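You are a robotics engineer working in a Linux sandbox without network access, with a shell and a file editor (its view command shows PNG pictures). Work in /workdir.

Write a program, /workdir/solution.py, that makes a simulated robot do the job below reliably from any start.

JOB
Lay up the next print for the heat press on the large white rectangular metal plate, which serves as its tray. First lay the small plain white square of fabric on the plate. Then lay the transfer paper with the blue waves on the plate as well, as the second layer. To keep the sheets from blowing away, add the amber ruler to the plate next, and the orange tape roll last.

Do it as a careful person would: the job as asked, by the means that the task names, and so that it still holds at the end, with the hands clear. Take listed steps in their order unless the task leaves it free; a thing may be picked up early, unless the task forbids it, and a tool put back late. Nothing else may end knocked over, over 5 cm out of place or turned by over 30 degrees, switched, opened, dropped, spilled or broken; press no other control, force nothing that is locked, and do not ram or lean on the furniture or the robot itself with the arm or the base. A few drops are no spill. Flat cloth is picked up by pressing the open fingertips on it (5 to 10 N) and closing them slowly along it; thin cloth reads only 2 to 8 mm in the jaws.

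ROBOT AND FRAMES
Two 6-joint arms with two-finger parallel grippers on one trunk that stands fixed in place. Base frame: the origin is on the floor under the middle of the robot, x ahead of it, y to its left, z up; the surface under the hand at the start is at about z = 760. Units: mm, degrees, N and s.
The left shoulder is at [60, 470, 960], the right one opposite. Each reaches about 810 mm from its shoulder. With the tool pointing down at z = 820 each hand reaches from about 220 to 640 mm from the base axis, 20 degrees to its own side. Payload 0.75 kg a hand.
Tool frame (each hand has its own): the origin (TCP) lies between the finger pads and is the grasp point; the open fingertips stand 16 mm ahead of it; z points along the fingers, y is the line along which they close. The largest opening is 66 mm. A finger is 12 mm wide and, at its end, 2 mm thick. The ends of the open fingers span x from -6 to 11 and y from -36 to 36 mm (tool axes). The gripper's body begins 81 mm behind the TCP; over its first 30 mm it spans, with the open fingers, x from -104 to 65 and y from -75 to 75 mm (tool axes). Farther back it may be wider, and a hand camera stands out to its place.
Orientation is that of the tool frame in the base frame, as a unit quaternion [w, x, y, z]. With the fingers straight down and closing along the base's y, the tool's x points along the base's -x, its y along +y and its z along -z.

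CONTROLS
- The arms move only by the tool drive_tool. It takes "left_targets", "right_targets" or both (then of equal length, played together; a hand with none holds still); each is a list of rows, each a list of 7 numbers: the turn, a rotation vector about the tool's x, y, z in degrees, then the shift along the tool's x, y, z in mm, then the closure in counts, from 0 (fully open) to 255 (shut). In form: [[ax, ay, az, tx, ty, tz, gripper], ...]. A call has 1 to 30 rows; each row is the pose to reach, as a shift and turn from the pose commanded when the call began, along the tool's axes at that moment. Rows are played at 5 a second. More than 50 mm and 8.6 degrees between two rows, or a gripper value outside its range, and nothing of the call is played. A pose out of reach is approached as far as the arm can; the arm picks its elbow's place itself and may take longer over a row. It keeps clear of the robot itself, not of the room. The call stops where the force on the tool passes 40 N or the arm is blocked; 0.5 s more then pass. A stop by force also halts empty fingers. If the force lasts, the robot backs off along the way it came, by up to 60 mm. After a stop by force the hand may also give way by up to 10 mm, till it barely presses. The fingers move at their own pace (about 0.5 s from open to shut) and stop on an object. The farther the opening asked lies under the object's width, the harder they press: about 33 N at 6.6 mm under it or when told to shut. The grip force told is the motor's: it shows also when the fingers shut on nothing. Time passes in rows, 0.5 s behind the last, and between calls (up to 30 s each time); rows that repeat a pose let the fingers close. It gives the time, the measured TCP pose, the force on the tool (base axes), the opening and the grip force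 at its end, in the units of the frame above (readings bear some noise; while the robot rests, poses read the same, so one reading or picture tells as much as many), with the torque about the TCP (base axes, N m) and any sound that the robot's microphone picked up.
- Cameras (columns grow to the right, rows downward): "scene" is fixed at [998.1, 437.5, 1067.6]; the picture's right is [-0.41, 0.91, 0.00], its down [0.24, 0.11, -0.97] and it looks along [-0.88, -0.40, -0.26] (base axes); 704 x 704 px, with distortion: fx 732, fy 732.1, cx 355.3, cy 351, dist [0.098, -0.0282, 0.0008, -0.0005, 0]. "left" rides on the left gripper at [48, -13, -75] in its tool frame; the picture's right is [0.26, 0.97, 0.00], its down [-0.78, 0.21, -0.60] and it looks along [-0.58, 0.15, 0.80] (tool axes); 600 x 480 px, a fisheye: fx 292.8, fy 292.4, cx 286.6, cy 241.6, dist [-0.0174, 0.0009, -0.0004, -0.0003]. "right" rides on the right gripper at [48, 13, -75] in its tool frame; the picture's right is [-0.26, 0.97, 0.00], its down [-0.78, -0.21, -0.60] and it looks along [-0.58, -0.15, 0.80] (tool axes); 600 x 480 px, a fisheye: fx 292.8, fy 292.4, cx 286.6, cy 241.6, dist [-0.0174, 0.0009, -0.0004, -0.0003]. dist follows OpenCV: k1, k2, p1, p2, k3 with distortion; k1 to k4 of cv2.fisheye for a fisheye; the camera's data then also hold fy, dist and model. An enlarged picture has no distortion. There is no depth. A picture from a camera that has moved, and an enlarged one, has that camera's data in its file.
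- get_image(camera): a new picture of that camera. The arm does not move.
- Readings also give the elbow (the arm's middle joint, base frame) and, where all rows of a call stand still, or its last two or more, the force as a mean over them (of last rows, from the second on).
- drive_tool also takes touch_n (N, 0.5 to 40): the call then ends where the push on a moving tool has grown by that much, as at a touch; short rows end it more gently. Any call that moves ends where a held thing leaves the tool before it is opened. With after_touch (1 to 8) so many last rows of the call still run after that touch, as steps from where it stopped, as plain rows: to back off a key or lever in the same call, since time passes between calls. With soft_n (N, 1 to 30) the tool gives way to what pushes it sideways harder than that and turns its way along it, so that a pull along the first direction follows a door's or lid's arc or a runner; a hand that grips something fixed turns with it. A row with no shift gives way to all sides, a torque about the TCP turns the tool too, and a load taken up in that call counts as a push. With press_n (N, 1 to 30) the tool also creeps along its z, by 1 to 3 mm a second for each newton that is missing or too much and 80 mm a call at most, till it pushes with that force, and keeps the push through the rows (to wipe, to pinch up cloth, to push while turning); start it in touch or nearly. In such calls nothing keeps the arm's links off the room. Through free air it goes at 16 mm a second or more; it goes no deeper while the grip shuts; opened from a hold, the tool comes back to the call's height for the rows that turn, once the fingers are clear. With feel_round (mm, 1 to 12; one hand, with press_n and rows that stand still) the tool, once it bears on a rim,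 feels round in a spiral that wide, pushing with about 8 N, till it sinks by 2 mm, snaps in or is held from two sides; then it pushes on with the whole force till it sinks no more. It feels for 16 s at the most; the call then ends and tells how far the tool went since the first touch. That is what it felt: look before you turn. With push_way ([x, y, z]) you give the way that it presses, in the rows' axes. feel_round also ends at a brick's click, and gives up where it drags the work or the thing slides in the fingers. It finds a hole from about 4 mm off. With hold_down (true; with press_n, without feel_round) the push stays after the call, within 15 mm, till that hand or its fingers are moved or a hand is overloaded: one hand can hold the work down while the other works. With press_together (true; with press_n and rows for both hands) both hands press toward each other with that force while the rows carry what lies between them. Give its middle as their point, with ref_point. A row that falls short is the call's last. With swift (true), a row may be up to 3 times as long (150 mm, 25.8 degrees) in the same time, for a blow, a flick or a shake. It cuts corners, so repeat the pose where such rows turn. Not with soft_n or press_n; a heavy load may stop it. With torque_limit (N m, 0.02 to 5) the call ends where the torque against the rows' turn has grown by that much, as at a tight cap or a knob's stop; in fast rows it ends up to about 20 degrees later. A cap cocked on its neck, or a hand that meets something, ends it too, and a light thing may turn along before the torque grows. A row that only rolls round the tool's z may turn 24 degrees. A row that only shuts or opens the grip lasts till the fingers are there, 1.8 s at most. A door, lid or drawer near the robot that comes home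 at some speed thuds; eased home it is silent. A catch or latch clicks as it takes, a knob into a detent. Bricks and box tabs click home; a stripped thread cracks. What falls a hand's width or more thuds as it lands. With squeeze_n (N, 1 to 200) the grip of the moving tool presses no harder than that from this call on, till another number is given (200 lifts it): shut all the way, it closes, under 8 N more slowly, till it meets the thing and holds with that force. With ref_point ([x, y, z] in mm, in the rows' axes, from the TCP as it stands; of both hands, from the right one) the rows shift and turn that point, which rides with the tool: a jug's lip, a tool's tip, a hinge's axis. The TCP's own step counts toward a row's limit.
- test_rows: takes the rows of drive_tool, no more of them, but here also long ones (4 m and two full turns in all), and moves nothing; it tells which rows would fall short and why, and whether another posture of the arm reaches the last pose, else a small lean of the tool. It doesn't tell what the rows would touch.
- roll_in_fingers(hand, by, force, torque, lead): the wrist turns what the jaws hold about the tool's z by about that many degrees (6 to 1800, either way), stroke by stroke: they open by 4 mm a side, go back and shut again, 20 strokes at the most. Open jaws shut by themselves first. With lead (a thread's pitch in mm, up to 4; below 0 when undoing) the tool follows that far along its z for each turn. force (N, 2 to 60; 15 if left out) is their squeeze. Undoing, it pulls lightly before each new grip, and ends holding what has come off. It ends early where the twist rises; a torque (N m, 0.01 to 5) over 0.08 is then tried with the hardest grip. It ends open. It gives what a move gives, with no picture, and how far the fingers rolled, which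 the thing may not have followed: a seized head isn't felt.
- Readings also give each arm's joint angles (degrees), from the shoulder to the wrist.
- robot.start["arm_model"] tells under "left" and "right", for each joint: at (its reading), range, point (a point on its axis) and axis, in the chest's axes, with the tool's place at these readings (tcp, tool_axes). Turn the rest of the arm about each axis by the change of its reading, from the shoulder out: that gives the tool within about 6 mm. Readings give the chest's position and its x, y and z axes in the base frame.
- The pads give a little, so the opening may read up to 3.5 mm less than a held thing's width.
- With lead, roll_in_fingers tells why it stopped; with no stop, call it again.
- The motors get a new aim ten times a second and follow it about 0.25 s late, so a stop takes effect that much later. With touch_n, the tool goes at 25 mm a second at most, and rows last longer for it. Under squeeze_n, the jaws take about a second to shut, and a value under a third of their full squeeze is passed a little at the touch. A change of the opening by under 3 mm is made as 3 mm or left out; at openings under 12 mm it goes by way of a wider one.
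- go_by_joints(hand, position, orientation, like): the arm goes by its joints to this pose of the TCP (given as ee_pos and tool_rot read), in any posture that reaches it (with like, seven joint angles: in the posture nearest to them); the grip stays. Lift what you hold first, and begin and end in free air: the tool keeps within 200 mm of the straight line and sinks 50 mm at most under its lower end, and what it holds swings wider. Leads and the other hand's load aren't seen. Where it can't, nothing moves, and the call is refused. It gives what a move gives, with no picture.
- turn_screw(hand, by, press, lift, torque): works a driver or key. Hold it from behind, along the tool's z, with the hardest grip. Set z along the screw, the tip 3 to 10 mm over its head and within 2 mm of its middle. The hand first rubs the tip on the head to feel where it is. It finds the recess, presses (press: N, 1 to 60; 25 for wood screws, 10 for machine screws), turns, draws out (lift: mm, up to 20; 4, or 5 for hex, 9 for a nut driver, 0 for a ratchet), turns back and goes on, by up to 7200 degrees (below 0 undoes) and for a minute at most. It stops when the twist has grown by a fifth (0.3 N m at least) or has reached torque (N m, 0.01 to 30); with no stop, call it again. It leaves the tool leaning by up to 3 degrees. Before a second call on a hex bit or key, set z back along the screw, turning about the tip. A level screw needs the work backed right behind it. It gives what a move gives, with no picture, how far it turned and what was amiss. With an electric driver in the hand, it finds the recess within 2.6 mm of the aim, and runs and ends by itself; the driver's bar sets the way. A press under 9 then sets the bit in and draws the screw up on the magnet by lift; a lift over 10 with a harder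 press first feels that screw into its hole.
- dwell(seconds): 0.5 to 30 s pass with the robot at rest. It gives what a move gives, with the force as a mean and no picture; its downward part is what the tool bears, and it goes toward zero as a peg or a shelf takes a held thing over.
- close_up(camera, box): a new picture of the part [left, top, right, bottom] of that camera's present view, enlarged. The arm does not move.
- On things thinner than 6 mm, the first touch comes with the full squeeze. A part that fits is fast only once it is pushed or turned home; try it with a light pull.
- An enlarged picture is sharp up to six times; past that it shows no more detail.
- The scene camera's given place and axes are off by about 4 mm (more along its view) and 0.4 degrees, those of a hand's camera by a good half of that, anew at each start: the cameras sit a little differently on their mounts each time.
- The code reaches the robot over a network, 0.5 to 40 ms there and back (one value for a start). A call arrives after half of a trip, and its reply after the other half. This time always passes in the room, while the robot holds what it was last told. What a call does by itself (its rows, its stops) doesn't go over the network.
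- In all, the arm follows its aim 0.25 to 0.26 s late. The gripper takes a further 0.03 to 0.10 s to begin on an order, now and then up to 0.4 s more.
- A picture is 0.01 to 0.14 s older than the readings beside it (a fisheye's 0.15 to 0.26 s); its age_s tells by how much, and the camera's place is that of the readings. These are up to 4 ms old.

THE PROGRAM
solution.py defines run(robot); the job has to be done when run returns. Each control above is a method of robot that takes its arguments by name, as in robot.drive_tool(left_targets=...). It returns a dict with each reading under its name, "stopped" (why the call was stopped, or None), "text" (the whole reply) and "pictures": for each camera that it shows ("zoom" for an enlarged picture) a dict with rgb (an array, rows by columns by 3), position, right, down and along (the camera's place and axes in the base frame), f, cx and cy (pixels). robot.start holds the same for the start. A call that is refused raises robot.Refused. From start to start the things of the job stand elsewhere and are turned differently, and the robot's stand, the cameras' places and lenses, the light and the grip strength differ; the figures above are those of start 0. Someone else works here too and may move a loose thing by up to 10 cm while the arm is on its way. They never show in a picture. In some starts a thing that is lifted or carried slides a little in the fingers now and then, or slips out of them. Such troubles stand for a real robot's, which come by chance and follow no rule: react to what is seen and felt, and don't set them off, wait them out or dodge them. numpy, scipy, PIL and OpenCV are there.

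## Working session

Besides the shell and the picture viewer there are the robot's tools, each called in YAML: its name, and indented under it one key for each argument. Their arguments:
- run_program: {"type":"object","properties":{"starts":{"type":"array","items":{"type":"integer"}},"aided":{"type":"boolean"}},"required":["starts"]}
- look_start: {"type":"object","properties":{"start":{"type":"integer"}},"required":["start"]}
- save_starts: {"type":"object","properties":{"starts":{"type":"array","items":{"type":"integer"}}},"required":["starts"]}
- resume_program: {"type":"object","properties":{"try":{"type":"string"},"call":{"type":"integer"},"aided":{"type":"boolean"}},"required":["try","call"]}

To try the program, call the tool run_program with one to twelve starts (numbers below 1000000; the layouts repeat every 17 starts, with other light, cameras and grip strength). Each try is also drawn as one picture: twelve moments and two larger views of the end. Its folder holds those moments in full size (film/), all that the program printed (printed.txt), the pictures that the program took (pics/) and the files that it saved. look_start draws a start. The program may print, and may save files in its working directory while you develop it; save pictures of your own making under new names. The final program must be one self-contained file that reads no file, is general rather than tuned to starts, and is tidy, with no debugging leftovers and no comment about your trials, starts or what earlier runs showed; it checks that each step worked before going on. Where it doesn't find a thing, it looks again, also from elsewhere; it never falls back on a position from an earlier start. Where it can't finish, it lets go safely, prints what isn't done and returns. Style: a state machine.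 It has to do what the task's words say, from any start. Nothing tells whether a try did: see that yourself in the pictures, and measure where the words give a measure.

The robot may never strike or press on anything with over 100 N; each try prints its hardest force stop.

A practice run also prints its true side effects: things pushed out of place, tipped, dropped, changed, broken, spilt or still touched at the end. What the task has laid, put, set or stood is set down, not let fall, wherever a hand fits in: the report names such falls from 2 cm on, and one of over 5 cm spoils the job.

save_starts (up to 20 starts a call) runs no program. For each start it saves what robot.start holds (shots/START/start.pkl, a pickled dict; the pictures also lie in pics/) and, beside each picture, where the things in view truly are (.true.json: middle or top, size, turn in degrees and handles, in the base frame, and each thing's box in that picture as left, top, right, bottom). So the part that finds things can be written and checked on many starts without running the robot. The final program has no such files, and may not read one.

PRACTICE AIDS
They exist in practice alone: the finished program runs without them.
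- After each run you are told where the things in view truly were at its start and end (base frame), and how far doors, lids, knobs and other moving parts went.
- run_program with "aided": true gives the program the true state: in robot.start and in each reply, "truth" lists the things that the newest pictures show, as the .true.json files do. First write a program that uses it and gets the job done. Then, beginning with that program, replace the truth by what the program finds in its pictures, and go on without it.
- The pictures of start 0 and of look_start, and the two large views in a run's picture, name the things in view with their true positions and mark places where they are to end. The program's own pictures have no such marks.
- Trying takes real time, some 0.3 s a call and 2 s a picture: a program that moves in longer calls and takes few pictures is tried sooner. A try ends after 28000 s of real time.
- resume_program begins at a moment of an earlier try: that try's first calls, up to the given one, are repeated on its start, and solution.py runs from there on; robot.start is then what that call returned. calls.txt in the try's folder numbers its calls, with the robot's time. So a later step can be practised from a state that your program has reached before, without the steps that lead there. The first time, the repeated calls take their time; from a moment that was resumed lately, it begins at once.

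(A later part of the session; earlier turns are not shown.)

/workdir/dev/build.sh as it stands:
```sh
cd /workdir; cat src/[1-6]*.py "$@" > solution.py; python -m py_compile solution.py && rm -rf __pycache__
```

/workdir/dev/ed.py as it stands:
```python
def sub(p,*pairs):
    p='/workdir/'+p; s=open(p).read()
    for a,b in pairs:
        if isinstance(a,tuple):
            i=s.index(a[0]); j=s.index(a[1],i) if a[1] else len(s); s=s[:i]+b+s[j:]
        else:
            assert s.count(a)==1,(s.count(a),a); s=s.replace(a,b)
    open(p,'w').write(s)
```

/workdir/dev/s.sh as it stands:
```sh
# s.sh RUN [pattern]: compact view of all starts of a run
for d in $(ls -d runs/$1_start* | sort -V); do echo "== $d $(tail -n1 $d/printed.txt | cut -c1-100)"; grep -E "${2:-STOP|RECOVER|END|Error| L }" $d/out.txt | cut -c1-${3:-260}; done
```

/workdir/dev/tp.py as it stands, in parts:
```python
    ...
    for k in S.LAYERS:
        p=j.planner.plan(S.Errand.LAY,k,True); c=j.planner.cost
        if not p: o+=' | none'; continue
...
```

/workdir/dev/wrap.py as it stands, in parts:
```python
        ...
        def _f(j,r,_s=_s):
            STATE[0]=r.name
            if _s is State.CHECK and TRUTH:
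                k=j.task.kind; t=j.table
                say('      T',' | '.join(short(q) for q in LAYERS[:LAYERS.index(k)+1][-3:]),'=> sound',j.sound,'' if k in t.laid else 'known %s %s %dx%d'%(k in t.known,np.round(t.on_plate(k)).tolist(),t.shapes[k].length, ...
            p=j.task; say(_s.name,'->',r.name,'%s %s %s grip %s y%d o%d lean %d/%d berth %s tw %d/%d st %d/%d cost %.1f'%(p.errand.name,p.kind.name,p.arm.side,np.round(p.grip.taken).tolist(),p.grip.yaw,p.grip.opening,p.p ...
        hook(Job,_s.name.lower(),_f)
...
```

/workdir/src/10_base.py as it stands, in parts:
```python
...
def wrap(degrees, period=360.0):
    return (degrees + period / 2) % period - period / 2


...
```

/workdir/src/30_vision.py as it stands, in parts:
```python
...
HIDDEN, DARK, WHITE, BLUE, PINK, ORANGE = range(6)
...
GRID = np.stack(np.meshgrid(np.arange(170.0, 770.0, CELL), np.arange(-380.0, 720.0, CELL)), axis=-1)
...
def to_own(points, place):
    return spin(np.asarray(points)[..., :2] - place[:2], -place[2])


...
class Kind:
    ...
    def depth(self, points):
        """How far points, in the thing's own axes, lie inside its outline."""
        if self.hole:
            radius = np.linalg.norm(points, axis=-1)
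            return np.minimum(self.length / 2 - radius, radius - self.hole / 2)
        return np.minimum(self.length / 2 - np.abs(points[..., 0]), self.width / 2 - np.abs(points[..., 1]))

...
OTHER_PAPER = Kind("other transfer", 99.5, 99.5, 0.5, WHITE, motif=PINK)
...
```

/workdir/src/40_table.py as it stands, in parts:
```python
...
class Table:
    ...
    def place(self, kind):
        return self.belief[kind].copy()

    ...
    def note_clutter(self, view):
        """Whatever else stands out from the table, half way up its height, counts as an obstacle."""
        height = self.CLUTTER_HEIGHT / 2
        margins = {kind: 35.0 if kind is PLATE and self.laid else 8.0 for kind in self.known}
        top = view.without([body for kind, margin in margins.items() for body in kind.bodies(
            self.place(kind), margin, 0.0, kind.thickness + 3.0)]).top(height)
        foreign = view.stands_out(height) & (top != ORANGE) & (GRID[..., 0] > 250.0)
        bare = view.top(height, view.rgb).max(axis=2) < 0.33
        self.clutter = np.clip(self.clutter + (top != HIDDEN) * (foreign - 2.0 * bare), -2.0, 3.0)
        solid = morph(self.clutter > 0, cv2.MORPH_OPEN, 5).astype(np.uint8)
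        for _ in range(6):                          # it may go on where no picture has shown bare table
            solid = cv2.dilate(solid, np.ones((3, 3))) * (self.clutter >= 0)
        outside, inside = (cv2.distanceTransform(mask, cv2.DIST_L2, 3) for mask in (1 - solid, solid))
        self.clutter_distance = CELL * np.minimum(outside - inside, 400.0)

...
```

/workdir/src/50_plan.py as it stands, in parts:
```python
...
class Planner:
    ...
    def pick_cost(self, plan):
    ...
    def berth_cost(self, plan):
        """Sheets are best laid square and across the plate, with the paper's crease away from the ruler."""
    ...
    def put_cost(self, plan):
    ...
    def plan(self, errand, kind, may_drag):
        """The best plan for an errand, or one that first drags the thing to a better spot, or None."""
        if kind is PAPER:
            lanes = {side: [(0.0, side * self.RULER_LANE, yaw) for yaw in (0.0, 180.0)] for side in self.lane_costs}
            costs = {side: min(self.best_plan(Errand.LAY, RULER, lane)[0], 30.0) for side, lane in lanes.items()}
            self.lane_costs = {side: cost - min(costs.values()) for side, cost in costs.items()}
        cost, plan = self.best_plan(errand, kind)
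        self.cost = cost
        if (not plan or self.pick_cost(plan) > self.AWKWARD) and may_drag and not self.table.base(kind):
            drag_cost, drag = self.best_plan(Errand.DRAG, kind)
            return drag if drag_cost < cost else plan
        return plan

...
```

View /workdir/dev/m.png

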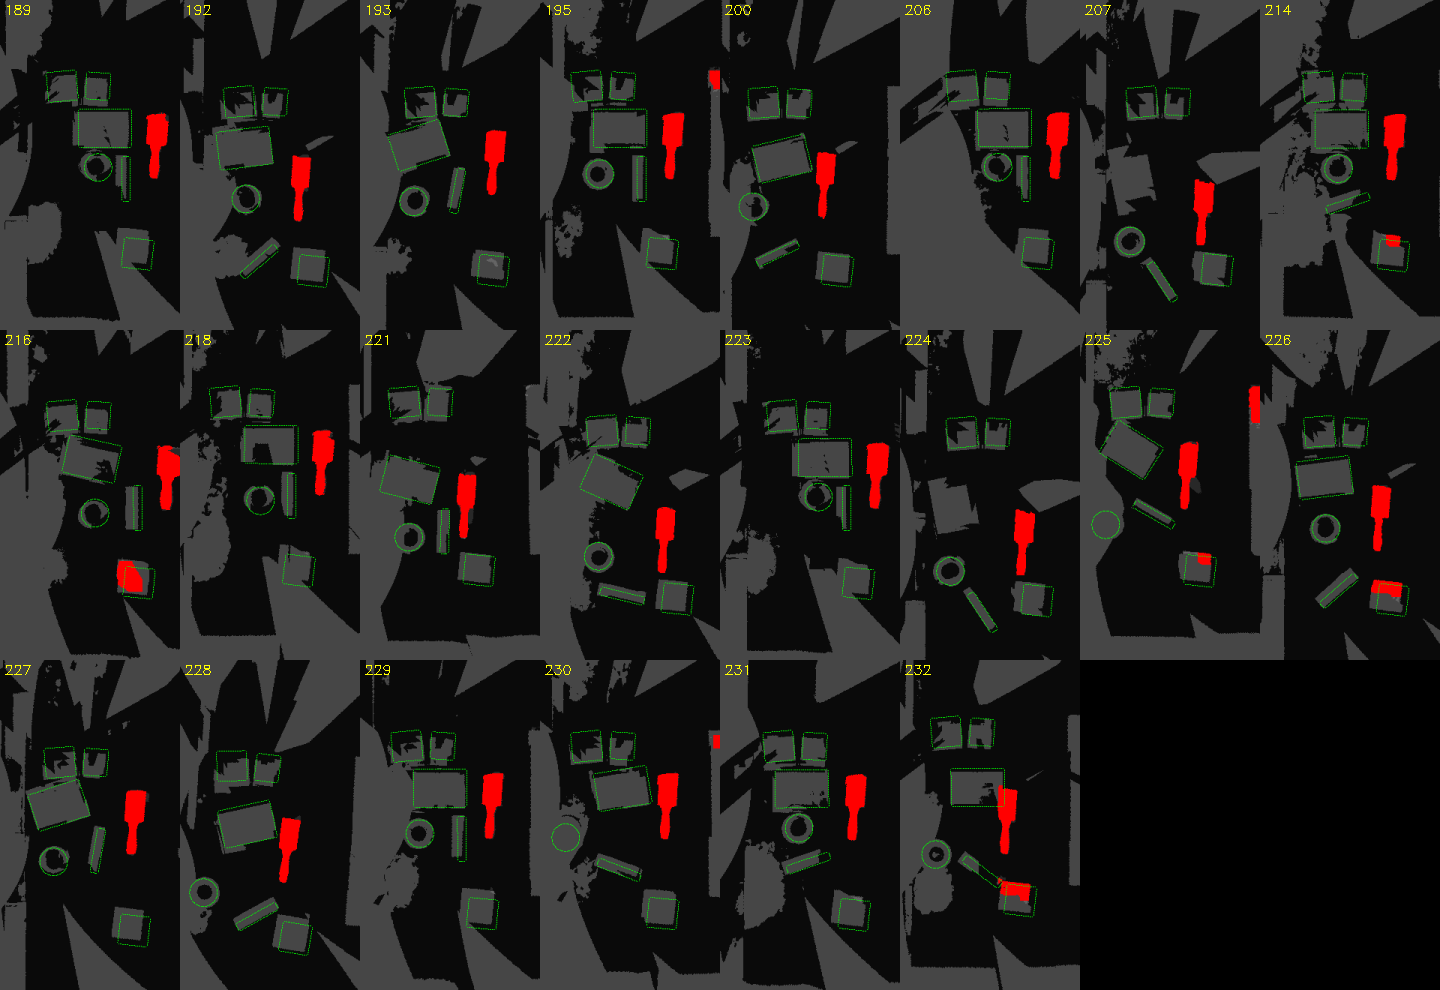

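```bash
cd /workdir && python - <<'E'
import sys; sys.path.insert(0,'dev')
from ed import sub
sub('src/40_table.py',
('''        self.clutter = np.clip(self.clutter + (top != HIDDEN)''','''        if OTHER_PAPER in self.known:               # it may have been seen before it was recognised
            self.clutter[OTHER_PAPER.depth(to_own(GRID, self.place(OTHER_PAPER))) > -25.0] = 0.0
        self.clutter = np.clip(self.clutter + (top != HIDDEN)'''))
sub('src/50_plan.py',('''        self.cost = cost
''',''))
sub('dev/wrap.py',('j.planner.cost)','j.planner.pick_cost(p)+j.planner.berth_cost(p)+j.planner.put_cost(p))'))
sub('dev/tp.py',('c=j.planner.cost','c=j.planner.pick_cost(p)+j.planner.berth_cost(p)+j.planner.put_cost(p) if p else 0'))
E
sh dev/build.sh dev/wrap.py
```

```text
(no output)
```

run_program:
  starts: [233,234,235,236,237,238,239,240,241,242,243,244]
  aided: true

```text
start 233: the program ran to its end; ended at 227 s after 113 calls; force stops 0; side effects: none; picture: runs/021_start233/film.png
truly, at the start (base frame, mm): blank fabric patch middle [490.0, -90.0, 761.0], its own corners [[447.0, -48.0, 761.0], [453.0, -138.0, 761.0], [533.0, -132.0, 761.0], [527.0, -42.0, 761.0]], 100% lying open; blank photo plate middle [467.0, 55.0, 761.0], turned -77.0 degrees; wave transfer middle [370.0, -90.0, 760.0], its own corners [[325.0, -36.0, 760.0], [316.0, -136.0, 760.0], [415.0, -144.0, 760.0], [424.0, -45.0, 760.0]], 100% lying open; amber ruler middle [618.0, 220.0, 761.0], turned -90.0 degrees; heat tape roll middle [476.0, 234.0, 766.0], turned -7.0 degrees; lint roller middle [721.0, 110.0, 786.0], turned -86.0 degrees; sticky roll middle [724.0, 56.0, 786.0], turned to 0.0 degrees (shut 0.0, open 360.0); flower transfer middle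 [620.0, 470.0, 760.0], its own corners [[565.0, 514.0, 760.0], [576.0, 415.0, 760.0], [675.0, 425.0, 760.0], [665.0, 525.0, 760.0]], 100% lying open
truly, at the end (base frame, mm): blank fabric patch middle [468.0, 52.0, 762.0], its own corners [[514.0, 90.0, 762.0], [425.0, 94.0, 764.0], [421.0, 15.0, 762.0], [511.0, 10.0, 762.0]], 100% lying open; blank photo plate middle [467.0, 55.0, 761.0], turned -77.0 degrees; wave transfer middle [466.0, 56.0, 765.0], its own corners [[408.0, 91.0, 777.0], [431.0, -4.0, 763.0], [527.0, 23.0, 763.0], [494.0, 117.0, 761.0]], 100% lying open; amber ruler middle [465.0, 45.0, 765.0], turned 16.0 degrees; heat tape roll middle [465.0, 69.0, 775.0], turned -48.0 degrees; flower transfer middle [620.0, 470.0, 760.0], its own corners [[565.0, 514.0, 760.0], [576.0, 415.0, 760.0], [675.0, 425.0, 760.0], [665.0, 525.0, 760.0]], 100% lying open
truly, parts that move: sticky roll turns from 0 (shut) to 360 (open) degrees: 0 at the start, 0 to 0 on the way, 0 at the end
The print is laid up.

start 234: the program ran to its end; ended at 210 s after 110 calls; force stops 0; side effects: none; picture: runs/021_start234/film.png
truly, at the start (base frame, mm): blank fabric patch middle [440.0, -40.0, 761.0], its own corners [[397.0, 2.0, 761.0], [403.0, -88.0, 761.0], [483.0, -82.0, 761.0], [477.0, 8.0, 761.0]], 100% lying open; blank photo plate middle [383.0, 147.0, 761.0], turned 76.0 degrees; wave transfer middle [320.0, -40.0, 760.0], its own corners [[275.0, 14.0, 760.0], [266.0, -86.0, 760.0], [365.0, -94.0, 760.0], [374.0, 5.0, 760.0]], 100% lying open; amber ruler middle [370.0, 464.0, 761.0], turned 154.0 degrees; heat tape roll middle [287.0, 307.0, 766.0], turned 104.0 degrees; sticky roll middle [526.0, 178.0, 786.0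], turned to 0.0 degrees (shut 0.0, open 360.0); lint roller middle [523.0, 232.0, 786.0], turned -86.0 degrees; flower transfer middle [570.0, 520.0, 760.0], its own corners [[515.0, 564.0, 760.0], [526.0, 465.0, 760.0], [625.0, 475.0, 760.0], [615.0, 575.0, 760.0]], 100% lying open
truly, at the end (base frame, mm): blank fabric patch middle [381.0, 147.0, 762.0], its own corners [[330.0, 114.0, 762.0], [392.0, 154.0, 762.0], [436.0, 170.0, 762.0], [349.0, 191.0, 762.0]], 89% lying open; blank photo plate middle [383.0, 147.0, 761.0], turned 76.0 degrees; wave transfer middle [385.0, 147.0, 764.0], its own corners [[328.0, 112.0, 761.0], [417.0, 86.0, 761.0], [447.0, 181.0, 762.0], [350.0, 207.0, 762.0]], 100% lying open; amber ruler middle [388.0, 171.0, 764.0], turned 164.0 degrees; heat tape roll middle [378.0, 134.0, 775.0], turned 40.0 degrees; flower transfer middle [570.0, 520.0, 760.0], its own corners [[515.0, 564.0, 760.0], [526.0, 465.0, 760.0], [625.0, 475.0, 760.0], [615.0, 575.0, 760.0]], 100% lying open; lint roller middle [523.0, 232.0, 786.0], turned -86.0 degrees; sticky roll middle [526.0, 178.0, 786.0], turned to 0.0 degrees (shut 0.0, open 360.0)
truly, parts that move: sticky roll turns from 0 (shut) to 360 (open) degrees: 0 at the start, 0 to 0 on the way, 0 at the end
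The print is laid up.

start 235: the program ran to its end; ended at 239 s after 125 calls; force stops 0; side effects: none; picture: runs/021_start235/film.png
truly, at the start (base frame, mm): blank fabric patch middle [440.0, -140.0, 761.0], its own corners [[397.0, -98.0, 761.0], [403.0, -188.0, 761.0], [483.0, -182.0, 761.0], [477.0, -92.0, 761.0]], 100% lying open; blank photo plate middle [474.0, 0.0, 761.0], turned -90.0 degrees; wave transfer middle [320.0, -140.0, 760.0], its own corners [[275.0, -86.0, 760.0], [266.0, -186.0, 760.0], [365.0, -194.0, 760.0], [374.0, -95.0, 760.0]], 100% lying open; amber ruler middle [544.0, 170.0, 761.0], turned -90.0 degrees; heat tape roll middle [440.0, 186.0, 766.0], turned -70.0 degrees; lint roller middle [647.0, 60.0, 786.0], turned -86.0 degrees; sticky roll middle [650.0, 6.0, 786.0], turned to 0.0 degrees (shut 0.0, open 360.0)
truly, at the end (base frame, mm): blank fabric patch middle [474.0, 2.0, 762.0], its own corners [[514.0, 47.0, 762.0], [425.0, 37.0, 762.0], [435.0, -42.0, 762.0], [523.0, -32.0, 762.0]], 100% lying open; blank photo plate middle [474.0, 0.0, 761.0], turned -90.0 degrees; wave transfer middle [476.0, -2.0, 765.0], its own corners [[528.0, 43.0, 762.0], [428.0, 47.0, 762.0], [433.0, -50.0, 761.0], [515.0, -54.0, 761.0]], 93% lying open; amber ruler middle [471.0, 24.0, 765.0], turned -1.0 degrees; heat tape roll middle [473.0, -10.0, 775.0], turned -110.0 degrees; flower transfer middle [570.0, 420.0, 760.0], its own corners [[515.0, 464.0, 760.0], [526.0, 365.0, 760.0], [625.0, 375.0, 760.0], [615.0, 475.0, 760.0]], 100% lying open
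truly, parts that move: sticky roll turns from 0 (shut) to 360 (open) degrees: 0 at the start, 0 to 0 on the way, 0 at the end
The print is laid up.

start 236: the program ran to its end; ended at 217 s after 110 calls; force stops 0; side effects: none; picture: runs/021_start236/film.png
truly, at the start (base frame, mm): blank fabric patch middle [440.0, -140.0, 761.0], its own corners [[397.0, -98.0, 761.0], [403.0, -188.0, 761.0], [483.0, -182.0, 761.0], [477.0, -92.0, 761.0]], 100% lying open; blank photo plate middle [320.0, 19.0, 761.0], turned 163.0 degrees; wave transfer middle [320.0, -140.0, 760.0], its own corners [[275.0, -86.0, 760.0], [266.0, -185.0, 760.0], [365.0, -194.0, 760.0], [374.0, -95.0, 760.0]], 100% lying open; amber ruler middle [447.0, 232.0, 761.0], turned -178.0 degrees; heat tape roll middle [250.0, 270.0, 766.0], turned -6.0 degrees; lint roller middle [523.0, 112.0, 786.0], turned -86.0 degrees; sticky roll middle [526.0, 58.0, 786.0], turned to 0.0 degrees (shut 0.0, open 360.0); flower transfer middle [570.0, 420.0, 760.0], its own corners [[515.0, 464.0, 760.0], [526.0, 365.0, 760.0], [625.0, 376.0, 760.0], [614.0, 475.0, 760.0]], 100% lying open
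truly, at the end (base frame, mm): blank fabric patch middle [321.0, 29.0, 762.0], its own corners [[268.0, 2.0, 763.0], [354.0, -21.0, 762.0], [374.0, 57.0, 762.0], [286.0, 78.0, 762.0]], 100% lying open; blank photo plate middle [320.0, 19.0, 761.0], turned 162.0 degrees; wave transfer middle [321.0, 15.0, 764.0], its own corners [[293.0, 77.0, 762.0], [257.0, -4.0, 761.0], [345.0, -50.0, 763.0], [385.0, 42.0, 763.0]], 100% lying open; amber ruler middle [339.0, 14.0, 765.0], turned 73.0 degrees; heat tape roll middle [304.0, 24.0, 775.0], turned 1.0 degrees; flower transfer middle [570.0, 420.0, 760.0], its own corners [[515.0, 464.0, 760.0], [526.0, 365.0, 760.0], [625.0, 376.0, 760.0], [614.0, 475.0, 760.0]], 100% lying open; lint roller middle [523.0, 112.0, 786.0], turned -86.0 degrees
truly, parts that move: sticky roll turns from 0 (shut) to 360 (open) degrees: 0 at the start, 0 to 0 on the way, -0 at the end
The print is laid up.

start 237: the program ran to its end; ended at 204 s after 108 calls; force stops 0; side effects: none; picture: runs/021_start237/film.png
truly, at the start (base frame, mm): blank fabric patch middle [490.0, -140.0, 761.0], its own corners [[447.0, -98.0, 761.0], [453.0, -188.0, 761.0], [533.0, -182.0, 761.0], [527.0, -92.0, 761.0]], 100% lying open; blank photo plate middle [297.0, 29.0, 761.0], turned 179.0 degrees; wave transfer middle [370.0, -140.0, 760.0], its own corners [[325.0, -86.0, 760.0], [316.0, -186.0, 760.0], [415.0, -194.0, 760.0], [424.0, -95.0, 760.0]], 100% lying open; amber ruler middle [497.0, 295.0, 761.0], turned -94.0 degrees; heat tape roll middle [371.0, 252.0, 766.0], turned -114.0 degrees; lint roller middle [573.0, 116.0, 786.0], turned -86.0 degrees; sticky roll middle [576.0, 62.0, 786.0], turned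 to 0.0 degrees (shut 0.0, open 360.0); flower transfer middle [620.0, 420.0, 760.0], its own corners [[565.0, 464.0, 760.0], [576.0, 365.0, 760.0], [675.0, 375.0, 760.0], [665.0, 475.0, 760.0]], 100% lying open
truly, at the end (base frame, mm): blank fabric patch middle [288.0, 29.0, 762.0], its own corners [[245.0, -12.0, 762.0], [335.0, -9.0, 762.0], [331.0, 71.0, 762.0], [241.0, 66.0, 762.0]], 100% lying open; blank photo plate middle [297.0, 29.0, 761.0], turned 179.0 degrees; wave transfer middle [297.0, 26.0, 764.0], its own corners [[250.0, 75.0, 761.0], [246.0, -18.0, 762.0], [343.0, -27.0, 763.0], [349.0, 73.0, 763.0]], 100% lying open; amber ruler middle [315.0, 29.0, 764.0], turned -91.0 degrees; heat tape roll middle [284.0, 29.0, 775.0], turned -94.0 degrees; flower transfer middle [620.0, 420.0, 760.0], its own corners [[565.0, 464.0, 760.0], [576.0, 365.0, 760.0], [675.0, 375.0, 760.0], [665.0, 475.0, 760.0]], 100% lying open
truly, parts that move: sticky roll turns from 0 (shut) to 360 (open) degrees: 0 at the start, 0 to 0 on the way, 0 at the end
The print is laid up.

start 238: the program ran to its end; ended at 287 s after 144 calls; force stops 0; side effects: none; picture: runs/021_start238/film.png
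truly, at the start (base frame, mm): blank fabric patch middle [440.0, -140.0, 761.0], its own corners [[397.0, -98.0, 761.0], [403.0, -188.0, 761.0], [483.0, -182.0, 761.0], [477.0, -92.0, 761.0]], 100% lying open; blank photo plate middle [339.0, 118.0, 761.0], turned 104.0 degrees; wave transfer middle [320.0, -140.0, 760.0], its own corners [[275.0, -86.0, 760.0], [266.0, -185.0, 760.0], [365.0, -194.0, 760.0], [374.0, -95.0, 760.0]], 100% lying open; amber ruler middle [454.0, 289.0, 761.0], turned 92.0 degrees; heat tape roll middle [335.0, 309.0, 766.0], turned -4.0 degrees; flower transfer middle [570.0, 420.0, 760.0], its own corners [[515.0, 464.0, 760.0], [526.0, 365.0, 760.0], [625.0, 376.0, 760.0], [614.0, 475.0, 760.0]], 100% lying open; lint roller middle [523.0, 204.0, 786.0], turned -86.0 degrees; sticky roll middle [526.0, 150.0, 786.0], turned to 0.0 degrees (shut 0.0, open 360.0)
truly, at the end (base frame, mm): blank fabric patch middle [343.0, 120.0, 762.0], its own corners [[294.0, 155.0, 762.0], [313.0, 68.0, 762.0], [391.0, 86.0, 762.0], [372.0, 173.0, 762.0]], 100% lying open; blank photo plate middle [339.0, 118.0, 761.0], turned 104.0 degrees; wave transfer middle [345.0, 127.0, 764.0], its own corners [[318.0, 66.0, 764.0], [406.0, 95.0, 762.0], [376.0, 190.0, 762.0], [282.0, 158.0, 762.0]], 100% lying open; amber ruler middle [332.0, 148.0, 765.0], turned -166.0 degrees; heat tape roll middle [338.0, 109.0, 773.0], turned -28.0 degrees; flower transfer middle [570.0, 420.0, 760.0], its own corners [[515.0, 464.0, 760.0], [526.0, 365.0, 760.0], [625.0, 376.0, 760.0], [614.0, 475.0, 760.0]], 100% lying open; lint roller middle [523.0, 204.0, 786.0], turned -86.0 degrees; sticky roll middle [526.0, 150.0, 786.0], turned to 0.0 degrees (shut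 0.0, open 360.0)
truly, parts that move: sticky roll turns from 0 (shut) to 360 (open) degrees: 0 at the start, 0 to 0 on the way, 0 at the end
The print is laid up.

start 239: the program ran to its end; ended at 221 s after 112 calls; force stops 0; side effects: none; picture: runs/021_start239/film.png
truly, at the start (base frame, mm): blank fabric patch middle [490.0, -40.0, 761.0], its own corners [[447.0, 2.0, 761.0], [453.0, -88.0, 761.0], [533.0, -82.0, 761.0], [527.0, 8.0, 761.0]], 100% lying open; blank photo plate middle [401.0, 129.0, 761.0], turned 114.0 degrees; wave transfer middle [370.0, -40.0, 760.0], its own corners [[325.0, 14.0, 760.0], [316.0, -86.0, 760.0], [415.0, -94.0, 760.0], [424.0, 5.0, 760.0]], 100% lying open; amber ruler middle [435.0, 509.0, 761.0], turned -166.0 degrees; heat tape roll middle [356.0, 376.0, 766.0], turned -86.0 degrees; lint roller middle [573.0, 322.0, 786.0], turned -86.0 degrees; sticky roll middle [576.0, 268.0, 786.0], turned to 0.0 degrees (shut 0.0, open 360.0); flower transfer middle [620.0, 520.0, 760.0], its own corners [[565.0, 564.0, 760.0], [576.0, 465.0, 760.0], [675.0, 475.0, 760.0], [665.0, 575.0, 760.0]], 100% lying open
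truly, at the end (base frame, mm): blank fabric patch middle [402.0, 122.0, 762.0], its own corners [[376.0, 68.0, 762.0], [420.0, 129.0, 762.0], [435.0, 172.0, 762.0], [350.0, 143.0, 762.0]], 96% lying open; blank photo plate middle [401.0, 129.0, 761.0], turned 114.0 degrees; wave transfer middle [397.0, 129.0, 765.0], its own corners [[378.0, 66.0, 762.0], [454.0, 100.0, 761.0], [423.0, 193.0, 762.0], [332.0, 151.0, 761.0]], 96% lying open; amber ruler middle [407.0, 161.0, 765.0], turned -158.0 degrees; heat tape roll middle [404.0, 120.0, 775.0], turned -121.0 degrees; lint roller middle [573.0, 322.0, 786.0], turned -86.0 degrees; flower transfer middle [620.0, 520.0, 760.0], its own corners [[565.0, 564.0, 760.0], [576.0, 465.0, 760.0], [675.0, 475.0, 760.0], [665.0, 575.0, 760.0]], 100% lying open; sticky roll middle [576.0, 268.0, 786.0], turned to 0.0 degrees (shut 0.0, open 360.0)
truly, parts that move: sticky roll turns from 0 (shut) to 360 (open) degrees: 0 at the start, 0 to 0 on the way, 0 at the end
The print is laid up.

start 240: the program ran to its end; ended at 222 s after 116 calls; force stops 0; side effects: none; picture: runs/021_start240/film.png
truly, at the start (base frame, mm): blank fabric patch middle [490.0, -90.0, 761.0], its own corners [[447.0, -48.0, 761.0], [453.0, -138.0, 761.0], [533.0, -132.0, 761.0], [527.0, -42.0, 761.0]], 100% lying open; blank photo plate middle [512.0, 50.0, 761.0], turned -90.0 degrees; wave transfer middle [370.0, -90.0, 760.0], its own corners [[325.0, -36.0, 760.0], [316.0, -135.0, 760.0], [415.0, -144.0, 760.0], [424.0, -45.0, 760.0]], 100% lying open; amber ruler middle [582.0, 220.0, 761.0], turned -90.0 degrees; heat tape roll middle [489.0, 180.0, 766.0], turned 37.0 degrees; lint roller middle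 [685.0, 110.0, 786.0], turned -86.0 degrees; sticky roll middle [688.0, 56.0, 786.0], turned to 0.0 degrees (shut 0.0, open 360.0); flower transfer middle [620.0, 470.0, 760.0], its own corners [[565.0, 514.0, 760.0], [576.0, 415.0, 760.0], [675.0, 426.0, 760.0], [664.0, 525.0, 760.0]], 100% lying open
truly, at the end (base frame, mm): blank fabric patch middle [519.0, 50.0, 762.0], its own corners [[548.0, 102.0, 762.0], [464.0, 74.0, 762.0], [490.0, -2.0, 762.0], [575.0, 27.0, 762.0]], 100% lying open; blank photo plate middle [512.0, 50.0, 761.0], turned -90.0 degrees; wave transfer middle [514.0, 54.0, 764.0], its own corners [[469.0, 6.0, 762.0], [561.0, 5.0, 761.0], [563.0, 104.0, 763.0], [463.0, 102.0, 762.0]], 97% lying open; amber ruler middle [509.0, 64.0, 765.0], turned -2.0 degrees; heat tape roll middle [513.0, 39.0, 776.0], turned -23.0 degrees; flower transfer middle [620.0, 470.0, 760.0], its own corners [[565.0, 514.0, 760.0], [576.0, 415.0, 760.0], [675.0, 426.0, 760.0], [664.0, 525.0, 760.0]], 100% lying open
truly, parts that move: sticky roll turns from 0 (shut) to 360 (open) degrees: 0 at the start, 0 to 0 on the way, 0 at the end
The print is laid up.

start 241: the program ran to its end; ended at 261 s after 133 calls; force stops 0; side effects: none; picture: runs/021_start241/film.png
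truly, at the start (base frame, mm): blank fabric patch middle [490.0, -40.0, 761.0], its own corners [[447.0, 2.0, 761.0], [453.0, -88.0, 761.0], [533.0, -82.0, 761.0], [527.0, 8.0, 761.0]], 100% lying open; blank photo plate middle [346.0, 215.0, 761.0], turned -11.0 degrees; wave transfer middle [370.0, -40.0, 760.0], its own corners [[325.0, 14.0, 760.0], [316.0, -85.0, 760.0], [415.0, -94.0, 760.0], [424.0, 5.0, 760.0]], 100% lying open; amber ruler middle [438.0, 559.0, 761.0], turned -124.0 degrees; heat tape roll middle [332.0, 423.0, 766.0], turned -46.0 degrees; lint roller middle [573.0, 329.0, 786.0], turned -86.0 degrees; sticky roll middle [576.0, 275.0, 786.0], turned to 0.0 degrees (shut 0.0, open 360.0); flower transfer middle [620.0, 520.0, 760.0], its own corners [[565.0, 564.0, 760.0], [576.0, 465.0, 760.0], [675.0, 476.0, 760.0], [664.0, 575.0, 760.0]], 100% lying open
truly, at the end (base frame, mm): blank fabric patch middle [342.0, 212.0, 762.0], its own corners [[317.0, 266.0, 762.0], [291.0, 181.0, 762.0], [368.0, 158.0, 762.0], [394.0, 244.0, 762.0]], 100% lying open; blank photo plate middle [346.0, 215.0, 761.0], turned -11.0 degrees; wave transfer middle [343.0, 215.0, 764.0], its own corners [[305.0, 269.0, 761.0], [284.0, 184.0, 761.0], [379.0, 155.0, 762.0], [402.0, 252.0, 763.0]], 98% lying open; amber ruler middle [366.0, 209.0, 765.0], turned 78.0 degrees; heat tape roll middle [333.0, 219.0, 774.0], turned -47.0 degrees; lint roller middle [573.0, 329.0, 786.0], turned -86.0 degrees; flower transfer middle [620.0, 520.0, 760.0], its own corners [[565.0, 564.0, 760.0], [576.0, 465.0, 760.0], [675.0, 476.0, 760.0], [664.0, 575.0, 760.0]], 100% lying open; sticky roll middle [576.0, 275.0, 786.0], turned to 0.0 degrees (shut 0.0, open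 360.0)
truly, parts that move: sticky roll turns from 0 (shut) to 360 (open) degrees: 0 at the start, 0 to 0 on the way, 0 at the end
The print is laid up.

start 242: the program ran to its end; ended at 216 s after 113 calls; force stops 0; side effects: none; picture: runs/021_start242/film.png
truly, at the start (base frame, mm): blank fabric patch middle [440.0, -140.0, 761.0], its own corners [[397.0, -98.0, 761.0], [403.0, -188.0, 761.0], [483.0, -182.0, 761.0], [477.0, -92.0, 761.0]], 100% lying open; blank photo plate middle [339.0, 19.0, 761.0], turned 122.0 degrees; wave transfer middle [320.0, -140.0, 760.0], its own corners [[275.0, -86.0, 760.0], [266.0, -185.0, 760.0], [365.0, -194.0, 760.0], [374.0, -95.0, 760.0]], 100% lying open; amber ruler middle [416.0, 234.0, 761.0], turned -151.0 degrees; heat tape roll middle [255.0, 268.0, 766.0], turned 37.0 degrees; lint roller middle [523.0, 106.0, 786.0], turned -86.0 degrees; sticky roll middle [526.0, 52.0, 786.0], turned to 0.0 degrees (shut 0.0, open 360.0); flower transfer middle [570.0, 420.0, 760.0], its own corners [[515.0, 464.0, 760.0], [526.0, 365.0, 760.0], [625.0, 376.0, 760.0], [614.0, 475.0, 760.0]], 100% lying open
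truly, at the end (base frame, mm): blank fabric patch middle [332.0, 33.0, 762.0], its own corners [[276.0, 52.0, 762.0], [321.0, -26.0, 762.0], [390.0, 15.0, 762.0], [343.0, 92.0, 763.0]], 100% lying open; blank photo plate middle [339.0, 19.0, 761.0], turned 121.0 degrees; wave transfer middle [340.0, 21.0, 764.0], its own corners [[356.0, 89.0, 763.0], [272.0, 35.0, 763.0], [329.0, -46.0, 761.0], [405.0, 3.0, 761.0]], 100% lying open; amber ruler middle [324.0, 36.0, 765.0], turned -149.0 degrees; heat tape roll middle [344.0, 9.0, 774.0], turned 2.0 degrees; flower transfer middle [570.0, 420.0, 760.0], its own corners [[515.0, 464.0, 760.0], [526.0, 365.0, 760.0], [625.0, 376.0, 760.0], [614.0, 475.0, 760.0]], 100% lying open; lint roller middle [523.0, 106.0, 786.0], turned -86.0 degrees
truly, parts that move: sticky roll turns from 0 (shut) to 360 (open) degrees: 0 at the start, 0 to 0 on the way, 0 at the end
The print is laid up.

start 243: the program ran to its end; ended at 205 s after 111 calls; force stops 0; side effects: none; picture: runs/021_start243/film.png
truly, at the start (base frame, mm): blank fabric patch middle [490.0, -40.0, 761.0], its own corners [[447.0, 2.0, 761.0], [453.0, -88.0, 761.0], [533.0, -82.0, 761.0], [527.0, 8.0, 761.0]], 100% lying open; blank photo plate middle [389.0, 114.0, 761.0], turned 82.0 degrees; wave transfer middle [370.0, -40.0, 760.0], its own corners [[325.0, 14.0, 760.0], [316.0, -86.0, 760.0], [415.0, -94.0, 760.0], [424.0, 5.0, 760.0]], 100% lying open; amber ruler middle [440.0, 492.0, 761.0], turned -42.0 degrees; heat tape roll middle [395.0, 283.0, 766.0], turned -12.0 degrees; lint roller middle [573.0, 247.0, 786.0], turned -86.0 degrees; sticky roll middle [576.0, 193.0, 786.0], turned to 0.0 degrees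 (shut 0.0, open 360.0)
truly, at the end (base frame, mm): blank fabric patch middle [393.0, 120.0, 762.0], its own corners [[345.0, 84.0, 762.0], [434.0, 77.0, 762.0], [441.0, 157.0, 762.0], [351.0, 163.0, 762.0]], 100% lying open; blank photo plate middle [389.0, 114.0, 761.0], turned 82.0 degrees; wave transfer middle [389.0, 113.0, 764.0], its own corners [[350.0, 168.0, 777.0], [332.0, 72.0, 762.0], [431.0, 57.0, 762.0], [441.0, 156.0, 762.0]], 100% lying open; amber ruler middle [382.0, 90.0, 765.0], turned -8.0 degrees; heat tape roll middle [391.0, 126.0, 774.0], turned -78.0 degrees; flower transfer middle [620.0, 520.0, 760.0], its own corners [[565.0, 564.0, 760.0], [576.0, 465.0, 760.0], [675.0, 475.0, 760.0], [665.0, 575.0, 760.0]], 100% lying open; lint roller middle [573.0, 247.0, 786.0], turned -86.0 degrees; sticky roll middle [576.0, 193.0, 786.0], turned to 0.0 degrees (shut 0.0, open 360.0)
truly, parts that move: sticky roll turns from 0 (shut) to 360 (open) degrees: 0 at the start, 0 to 0 on the way, 0 at the end
The print is laid up.

start 244: the program ran to its end; ended at 209 s after 111 calls; force stops 0; side effects: none; picture: runs/021_start244/film.png
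truly, at the start (base frame, mm): blank fabric patch middle [490.0, -40.0, 761.0], its own corners [[447.0, 2.0, 761.0], [453.0, -88.0, 761.0], [533.0, -82.0, 761.0], [527.0, 8.0, 761.0]], 100% lying open; blank photo plate middle [367.0, 104.0, 761.0], turned 72.0 degrees; wave transfer middle [370.0, -40.0, 760.0], its own corners [[325.0, 14.0, 760.0], [316.0, -86.0, 760.0], [415.0, -94.0, 760.0], [424.0, 5.0, 760.0]], 100% lying open; amber ruler middle [498.0, 255.0, 761.0], turned -80.0 degrees; heat tape roll middle [351.0, 292.0, 766.0], turned 173.0 degrees; lint roller middle [616.0, 160.0, 786.0], turned -86.0 degrees; flower transfer middle [620.0, 520.0, 760.0], its own corners [[565.0, 564.0, 760.0], [576.0, 465.0, 760.0], [675.0, 475.0, 760.0], [665.0, 575.0, 760.0]], 100% lying open; sticky roll middle [619.0, 106.0, 786.0], turned to 0.0 degrees (shut 0.0, open 360.0)
truly, at the end (base frame, mm): blank fabric patch middle [371.0, 108.0, 762.0], its own corners [[317.0, 83.0, 762.0], [402.0, 57.0, 762.0], [425.0, 134.0, 762.0], [339.0, 159.0, 762.0]], 100% lying open; blank photo plate middle [367.0, 104.0, 761.0], turned 72.0 degrees; wave transfer middle [367.0, 103.0, 765.0], its own corners [[340.0, 162.0, 781.0], [305.0, 72.0, 762.0], [400.0, 42.0, 762.0], [423.0, 138.0, 763.0]], 100% lying open; amber ruler middle [357.0, 86.0, 765.0], turned -19.0 degrees; heat tape roll middle [371.0, 115.0, 776.0], turned 98.0 degrees; flower transfer middle [620.0, 520.0, 760.0], its own corners [[565.0, 564.0, 760.0], [576.0, 465.0, 760.0], [675.0, 475.0, 760.0], [665.0, 575.0, 760.0]], 100% lying open
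truly, parts that move: sticky roll turns from 0 (shut) to 360 (open) degrees: 0 at the start, 0 to 0 on the way, 0 at the end
The print is laid up.
```

```bash
cd /workdir && sh dev/s.sh 021 "STOP|RECOVER|Error|END|DRAG|APPROACH -> PLAN| T fab [^|]*=>" 200; for s in 234 239; do grep -E "fabric| H fab" runs/021_start$s/out.txt | cut -c1-200; done
```

```text
== runs/021_start233 The print is laid up.
 34       T fab -0 -2 y-12 open 1.00 top 6 cz [2, 4, 2, 2] => sound 1 
113 END pla at 467 55 y13 onpl fab 0 -3 y-16 open 1.00 top 4 cz [2, 4, 2, 2] | wav -2 2 y4 open 1.00 top 17 cz [17, 3, 3, 1] | rul -4 -9 y3 z [3, 7] tilt 2 | tap 1 14 y29 z [5, 24] tilt 4
== runs/021_start234 The print is laid up.
 34       T fab 7 -14 y25 open 0.90 top 12 cz [3, 2, 3, 2] => sound 1 
 63 APPROACH -> PLAN 
110 END pla at 383 147 y166 on fab 9 -8 y21 open 0.89 top 5 cz [2, 2, 2, 2] | wav -3 -0 y-2 open 1.00 top 14 cz [1, 1, 2, 2] | rul 1 -24 y-2 z [2, 6] tilt 1 | tap 2 14 y-36 z [5, 25] tilt 4
== runs/021_start235 The print is laid up.
 34       T fab 2 -2 y-4 open 1.00 top 6 cz [2, 3, 2, 2] => sound 1 
 69 APPROACH -> PLAN 
 72 APPROACH -> PLAN 
125 END pla at 474 0 y0 onplat fab 0 2 y6 open 1.00 top 3 cz [2, 2, 2, 2] | wav 2 -4 y-3 open 0.93 top 16 cz [2, 2, 1, 1] | rul -3 24 y-1 z [3, 8] tilt 3 | tap -1 -10 y-20 z [5, 24] tilt 3
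== runs/021_start236 The print is laid up.
 34       T fab -9 -4 y3 open 1.00 top 4 cz [2, 3, 2, 3] => sound 1 
110 END pla at 320 19 y252 onp fab -10 -3 y4 open 1.00 top 4 cz [3, 2, 2, 2] | wav 3 1 y-6 open 1.00 top 16 cz [2, 1, 3, 3] | rul -1 20 y1 z [3, 8] tilt 4 | tap 0 -17 y19 z [5, 25] tilt 4
== runs/021_start237 The print is laid up.
 35       T fab -3 -5 y4 open 1.00 top 5 cz [2, 2, 2, 2] => sound 1 
108 END pla at 297 29 y269 onp fab 0 -9 y4 open 1.00 top 3 cz [2, 2, 2, 2] | wav 3 0 y-2 open 1.00 top 14 cz [1, 2, 3, 3] | rul -0 18 y0 z [3, 6] tilt 0 | tap 0 -13 y-3 z [6, 23] tilt 3
== runs/021_start238 The print is laid up.
 39       T fab -0 -2 y-4 open 1.00 top 8 cz [2, 2, 8, 2] => sound 1 
 72 APPROACH -> PLAN 
 72 PLAN -> APPROACH DRAG ruler left grip [-45.0, 0.0] y90 o14 lean 0/0 berth [449.0, 264.0, -88.0] tw 28/24 st 460/420 cost 5.0
 80 APPROACH -> DRAG 
 85 DRAG -> CHECK 
144 END pla at 339 118 y194 on fab -4 -2 y-2 open 1.00 top 4 cz [2, 2, 2, 2] | wav -9 -7 y5 open 1.00 top 12 cz [4, 2, 2, 2] | rul -0 -31 y0 z [2, 7] tilt 2 | tap 3 8 y-42 z [6, 21] tilt 2
== runs/021_start239 The print is laid up.
 35       T fab 6 -5 y20 open 0.90 top 12 cz [3, 2, 3, 3] => sound 1 
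112 END pla at 401 129 y204 on fab 6 -1 y11 open 0.96 top 8 cz [2, 2, 2, 2] | wav 4 -0 y0 open 0.96 top 20 cz [2, 1, 2, 1] | rul -18 -27 y-2 z [2, 8] tilt 5 | tap 1 9 y35 z [4, 27] tilt 5
== runs/021_start240 The print is laid up.
 32       T fab 5 -1 y19 open 1.00 top 4 cz [2, 4, 2, 2] => sound 1 
116 END pla at 512 50 y0 onpla fab 7 0 y19 open 1.00 top 3 cz [2, 2, 2, 2] | wav 2 4 y0 open 0.97 top 15 cz [2, 1, 3, 2] | rul -3 14 y-2 z [3, 7] tilt 1 | tap 1 -11 y-23 z [6, 27] tilt 5
== runs/021_start241 The print is laid up.
 58       T fab 2 0 y-2 open 1.00 top 5 cz [2, 2, 2, 2] => sound 1 
133 END pla at 346 215 y79 onp fab -3 3 y-6 open 1.00 top 2 cz [2, 2, 2, 2] | wav -1 3 y-3 open 0.98 top 16 cz [1, 1, 2, 3] | rul -2 -21 y-1 z [3, 7] tilt 3 | tap 1 14 y-36 z [5, 24] tilt 3
== runs/021_start242 The print is laid up.
 34       T fab -8 -7 y2 open 1.00 top 6 cz [2, 2, 2, 2] => sound 1 
113 END pla at 339 19 y211 onp fab -2 -16 y-0 open 1.00 top 5 cz [2, 2, 2, 3] | wav -2 -0 y2 open 1.00 top 14 cz [3, 3, 1, 1] | rul 4 -22 y0 z [3, 7] tilt 2 | tap 1 11 y-29 z [5, 22] tilt 2
== runs/021_start243 The print is laid up.
 31       T fab -0 4 y7 open 0.98 top 13 cz [2, 2, 2, 2] => sound 1 
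111 END pla at 389 114 y172 on fab -3 -7 y4 open 1.00 top 2 cz [2, 2, 2, 2] | wav 0 1 y-0 open 1.00 top 17 cz [17, 2, 2, 2] | rul 4 25 y0 z [2, 7] tilt 2 | tap -0 -12 y20 z [5, 23] tilt 3
== runs/021_start244 The print is laid up.
 35       T fab -3 -4 y2 open 1.00 top 6 cz [5, 2, 2, 2] => sound 1 
111 END pla at 367 104 y162 on fab -2 -5 y1 open 1.00 top 2 cz [2, 2, 2, 2] | wav -0 0 y1 open 1.00 top 21 cz [21, 2, 2, 3] | rul 4 20 y-1 z [2, 8] tilt 3 | tap -0 -12 y26 z [4, 28] tilt 5
  5 PLAN -> APPROACH LAY fabric square left grip [-0.0, -18.0] y360 o28 lean 20/20 berth [0.0, 0.0, 0.0] tw -32/42 st 553/395 cost 2.9
 20       H fab at 429 -52 y-80 onplate -93 182 y24 open 0.25 top 89 cz [72, 72, 31, 30] | held err [30, 6] y-2 grip [-0.0, -18.0] 360
 23       H fab at 388 196 y1 onplate 7 -49 y15 open 0.26 top 90 cz [73, 62, 20, 31] | held err [4, 16] y-11 grip [-0.0, -18.0] 360
 27       H fab at 378 158 y8 onplate 7 -10 y22 open 0.57 top 19 cz [12, 7, 18, 8] | held err [2, -12] y-18 grip [-0.0, -18.0] 360
  5 PLAN -> APPROACH LAY fabric square left grip [-0.0, -18.0] y360 o28 lean 35/35 berth [0.0, 0.0, 0.0] tw -42/83 st 566/476 cost 10.1
 21       H fab at 476 -50 y-81 onplate 4 194 y-15 open 0.23 top 96 cz [77, 80, 36, 36] | held err [17, 4] y-5 grip [-0.0, -18.0] 360
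 24       H fab at 379 175 y34 onplate 1 -51 y10 open 0.27 top 93 cz [71, 59, 24, 37] | held err [-6, 15] y-10 grip [-0.0, -18.0] 360
 28       H fab at 390 135 y44 onplate 7 -10 y20 open 0.57 top 17 cz [2, 8, 17, 6] | held err [8, -11] y-21 grip [-0.0, -18.0] 360
```

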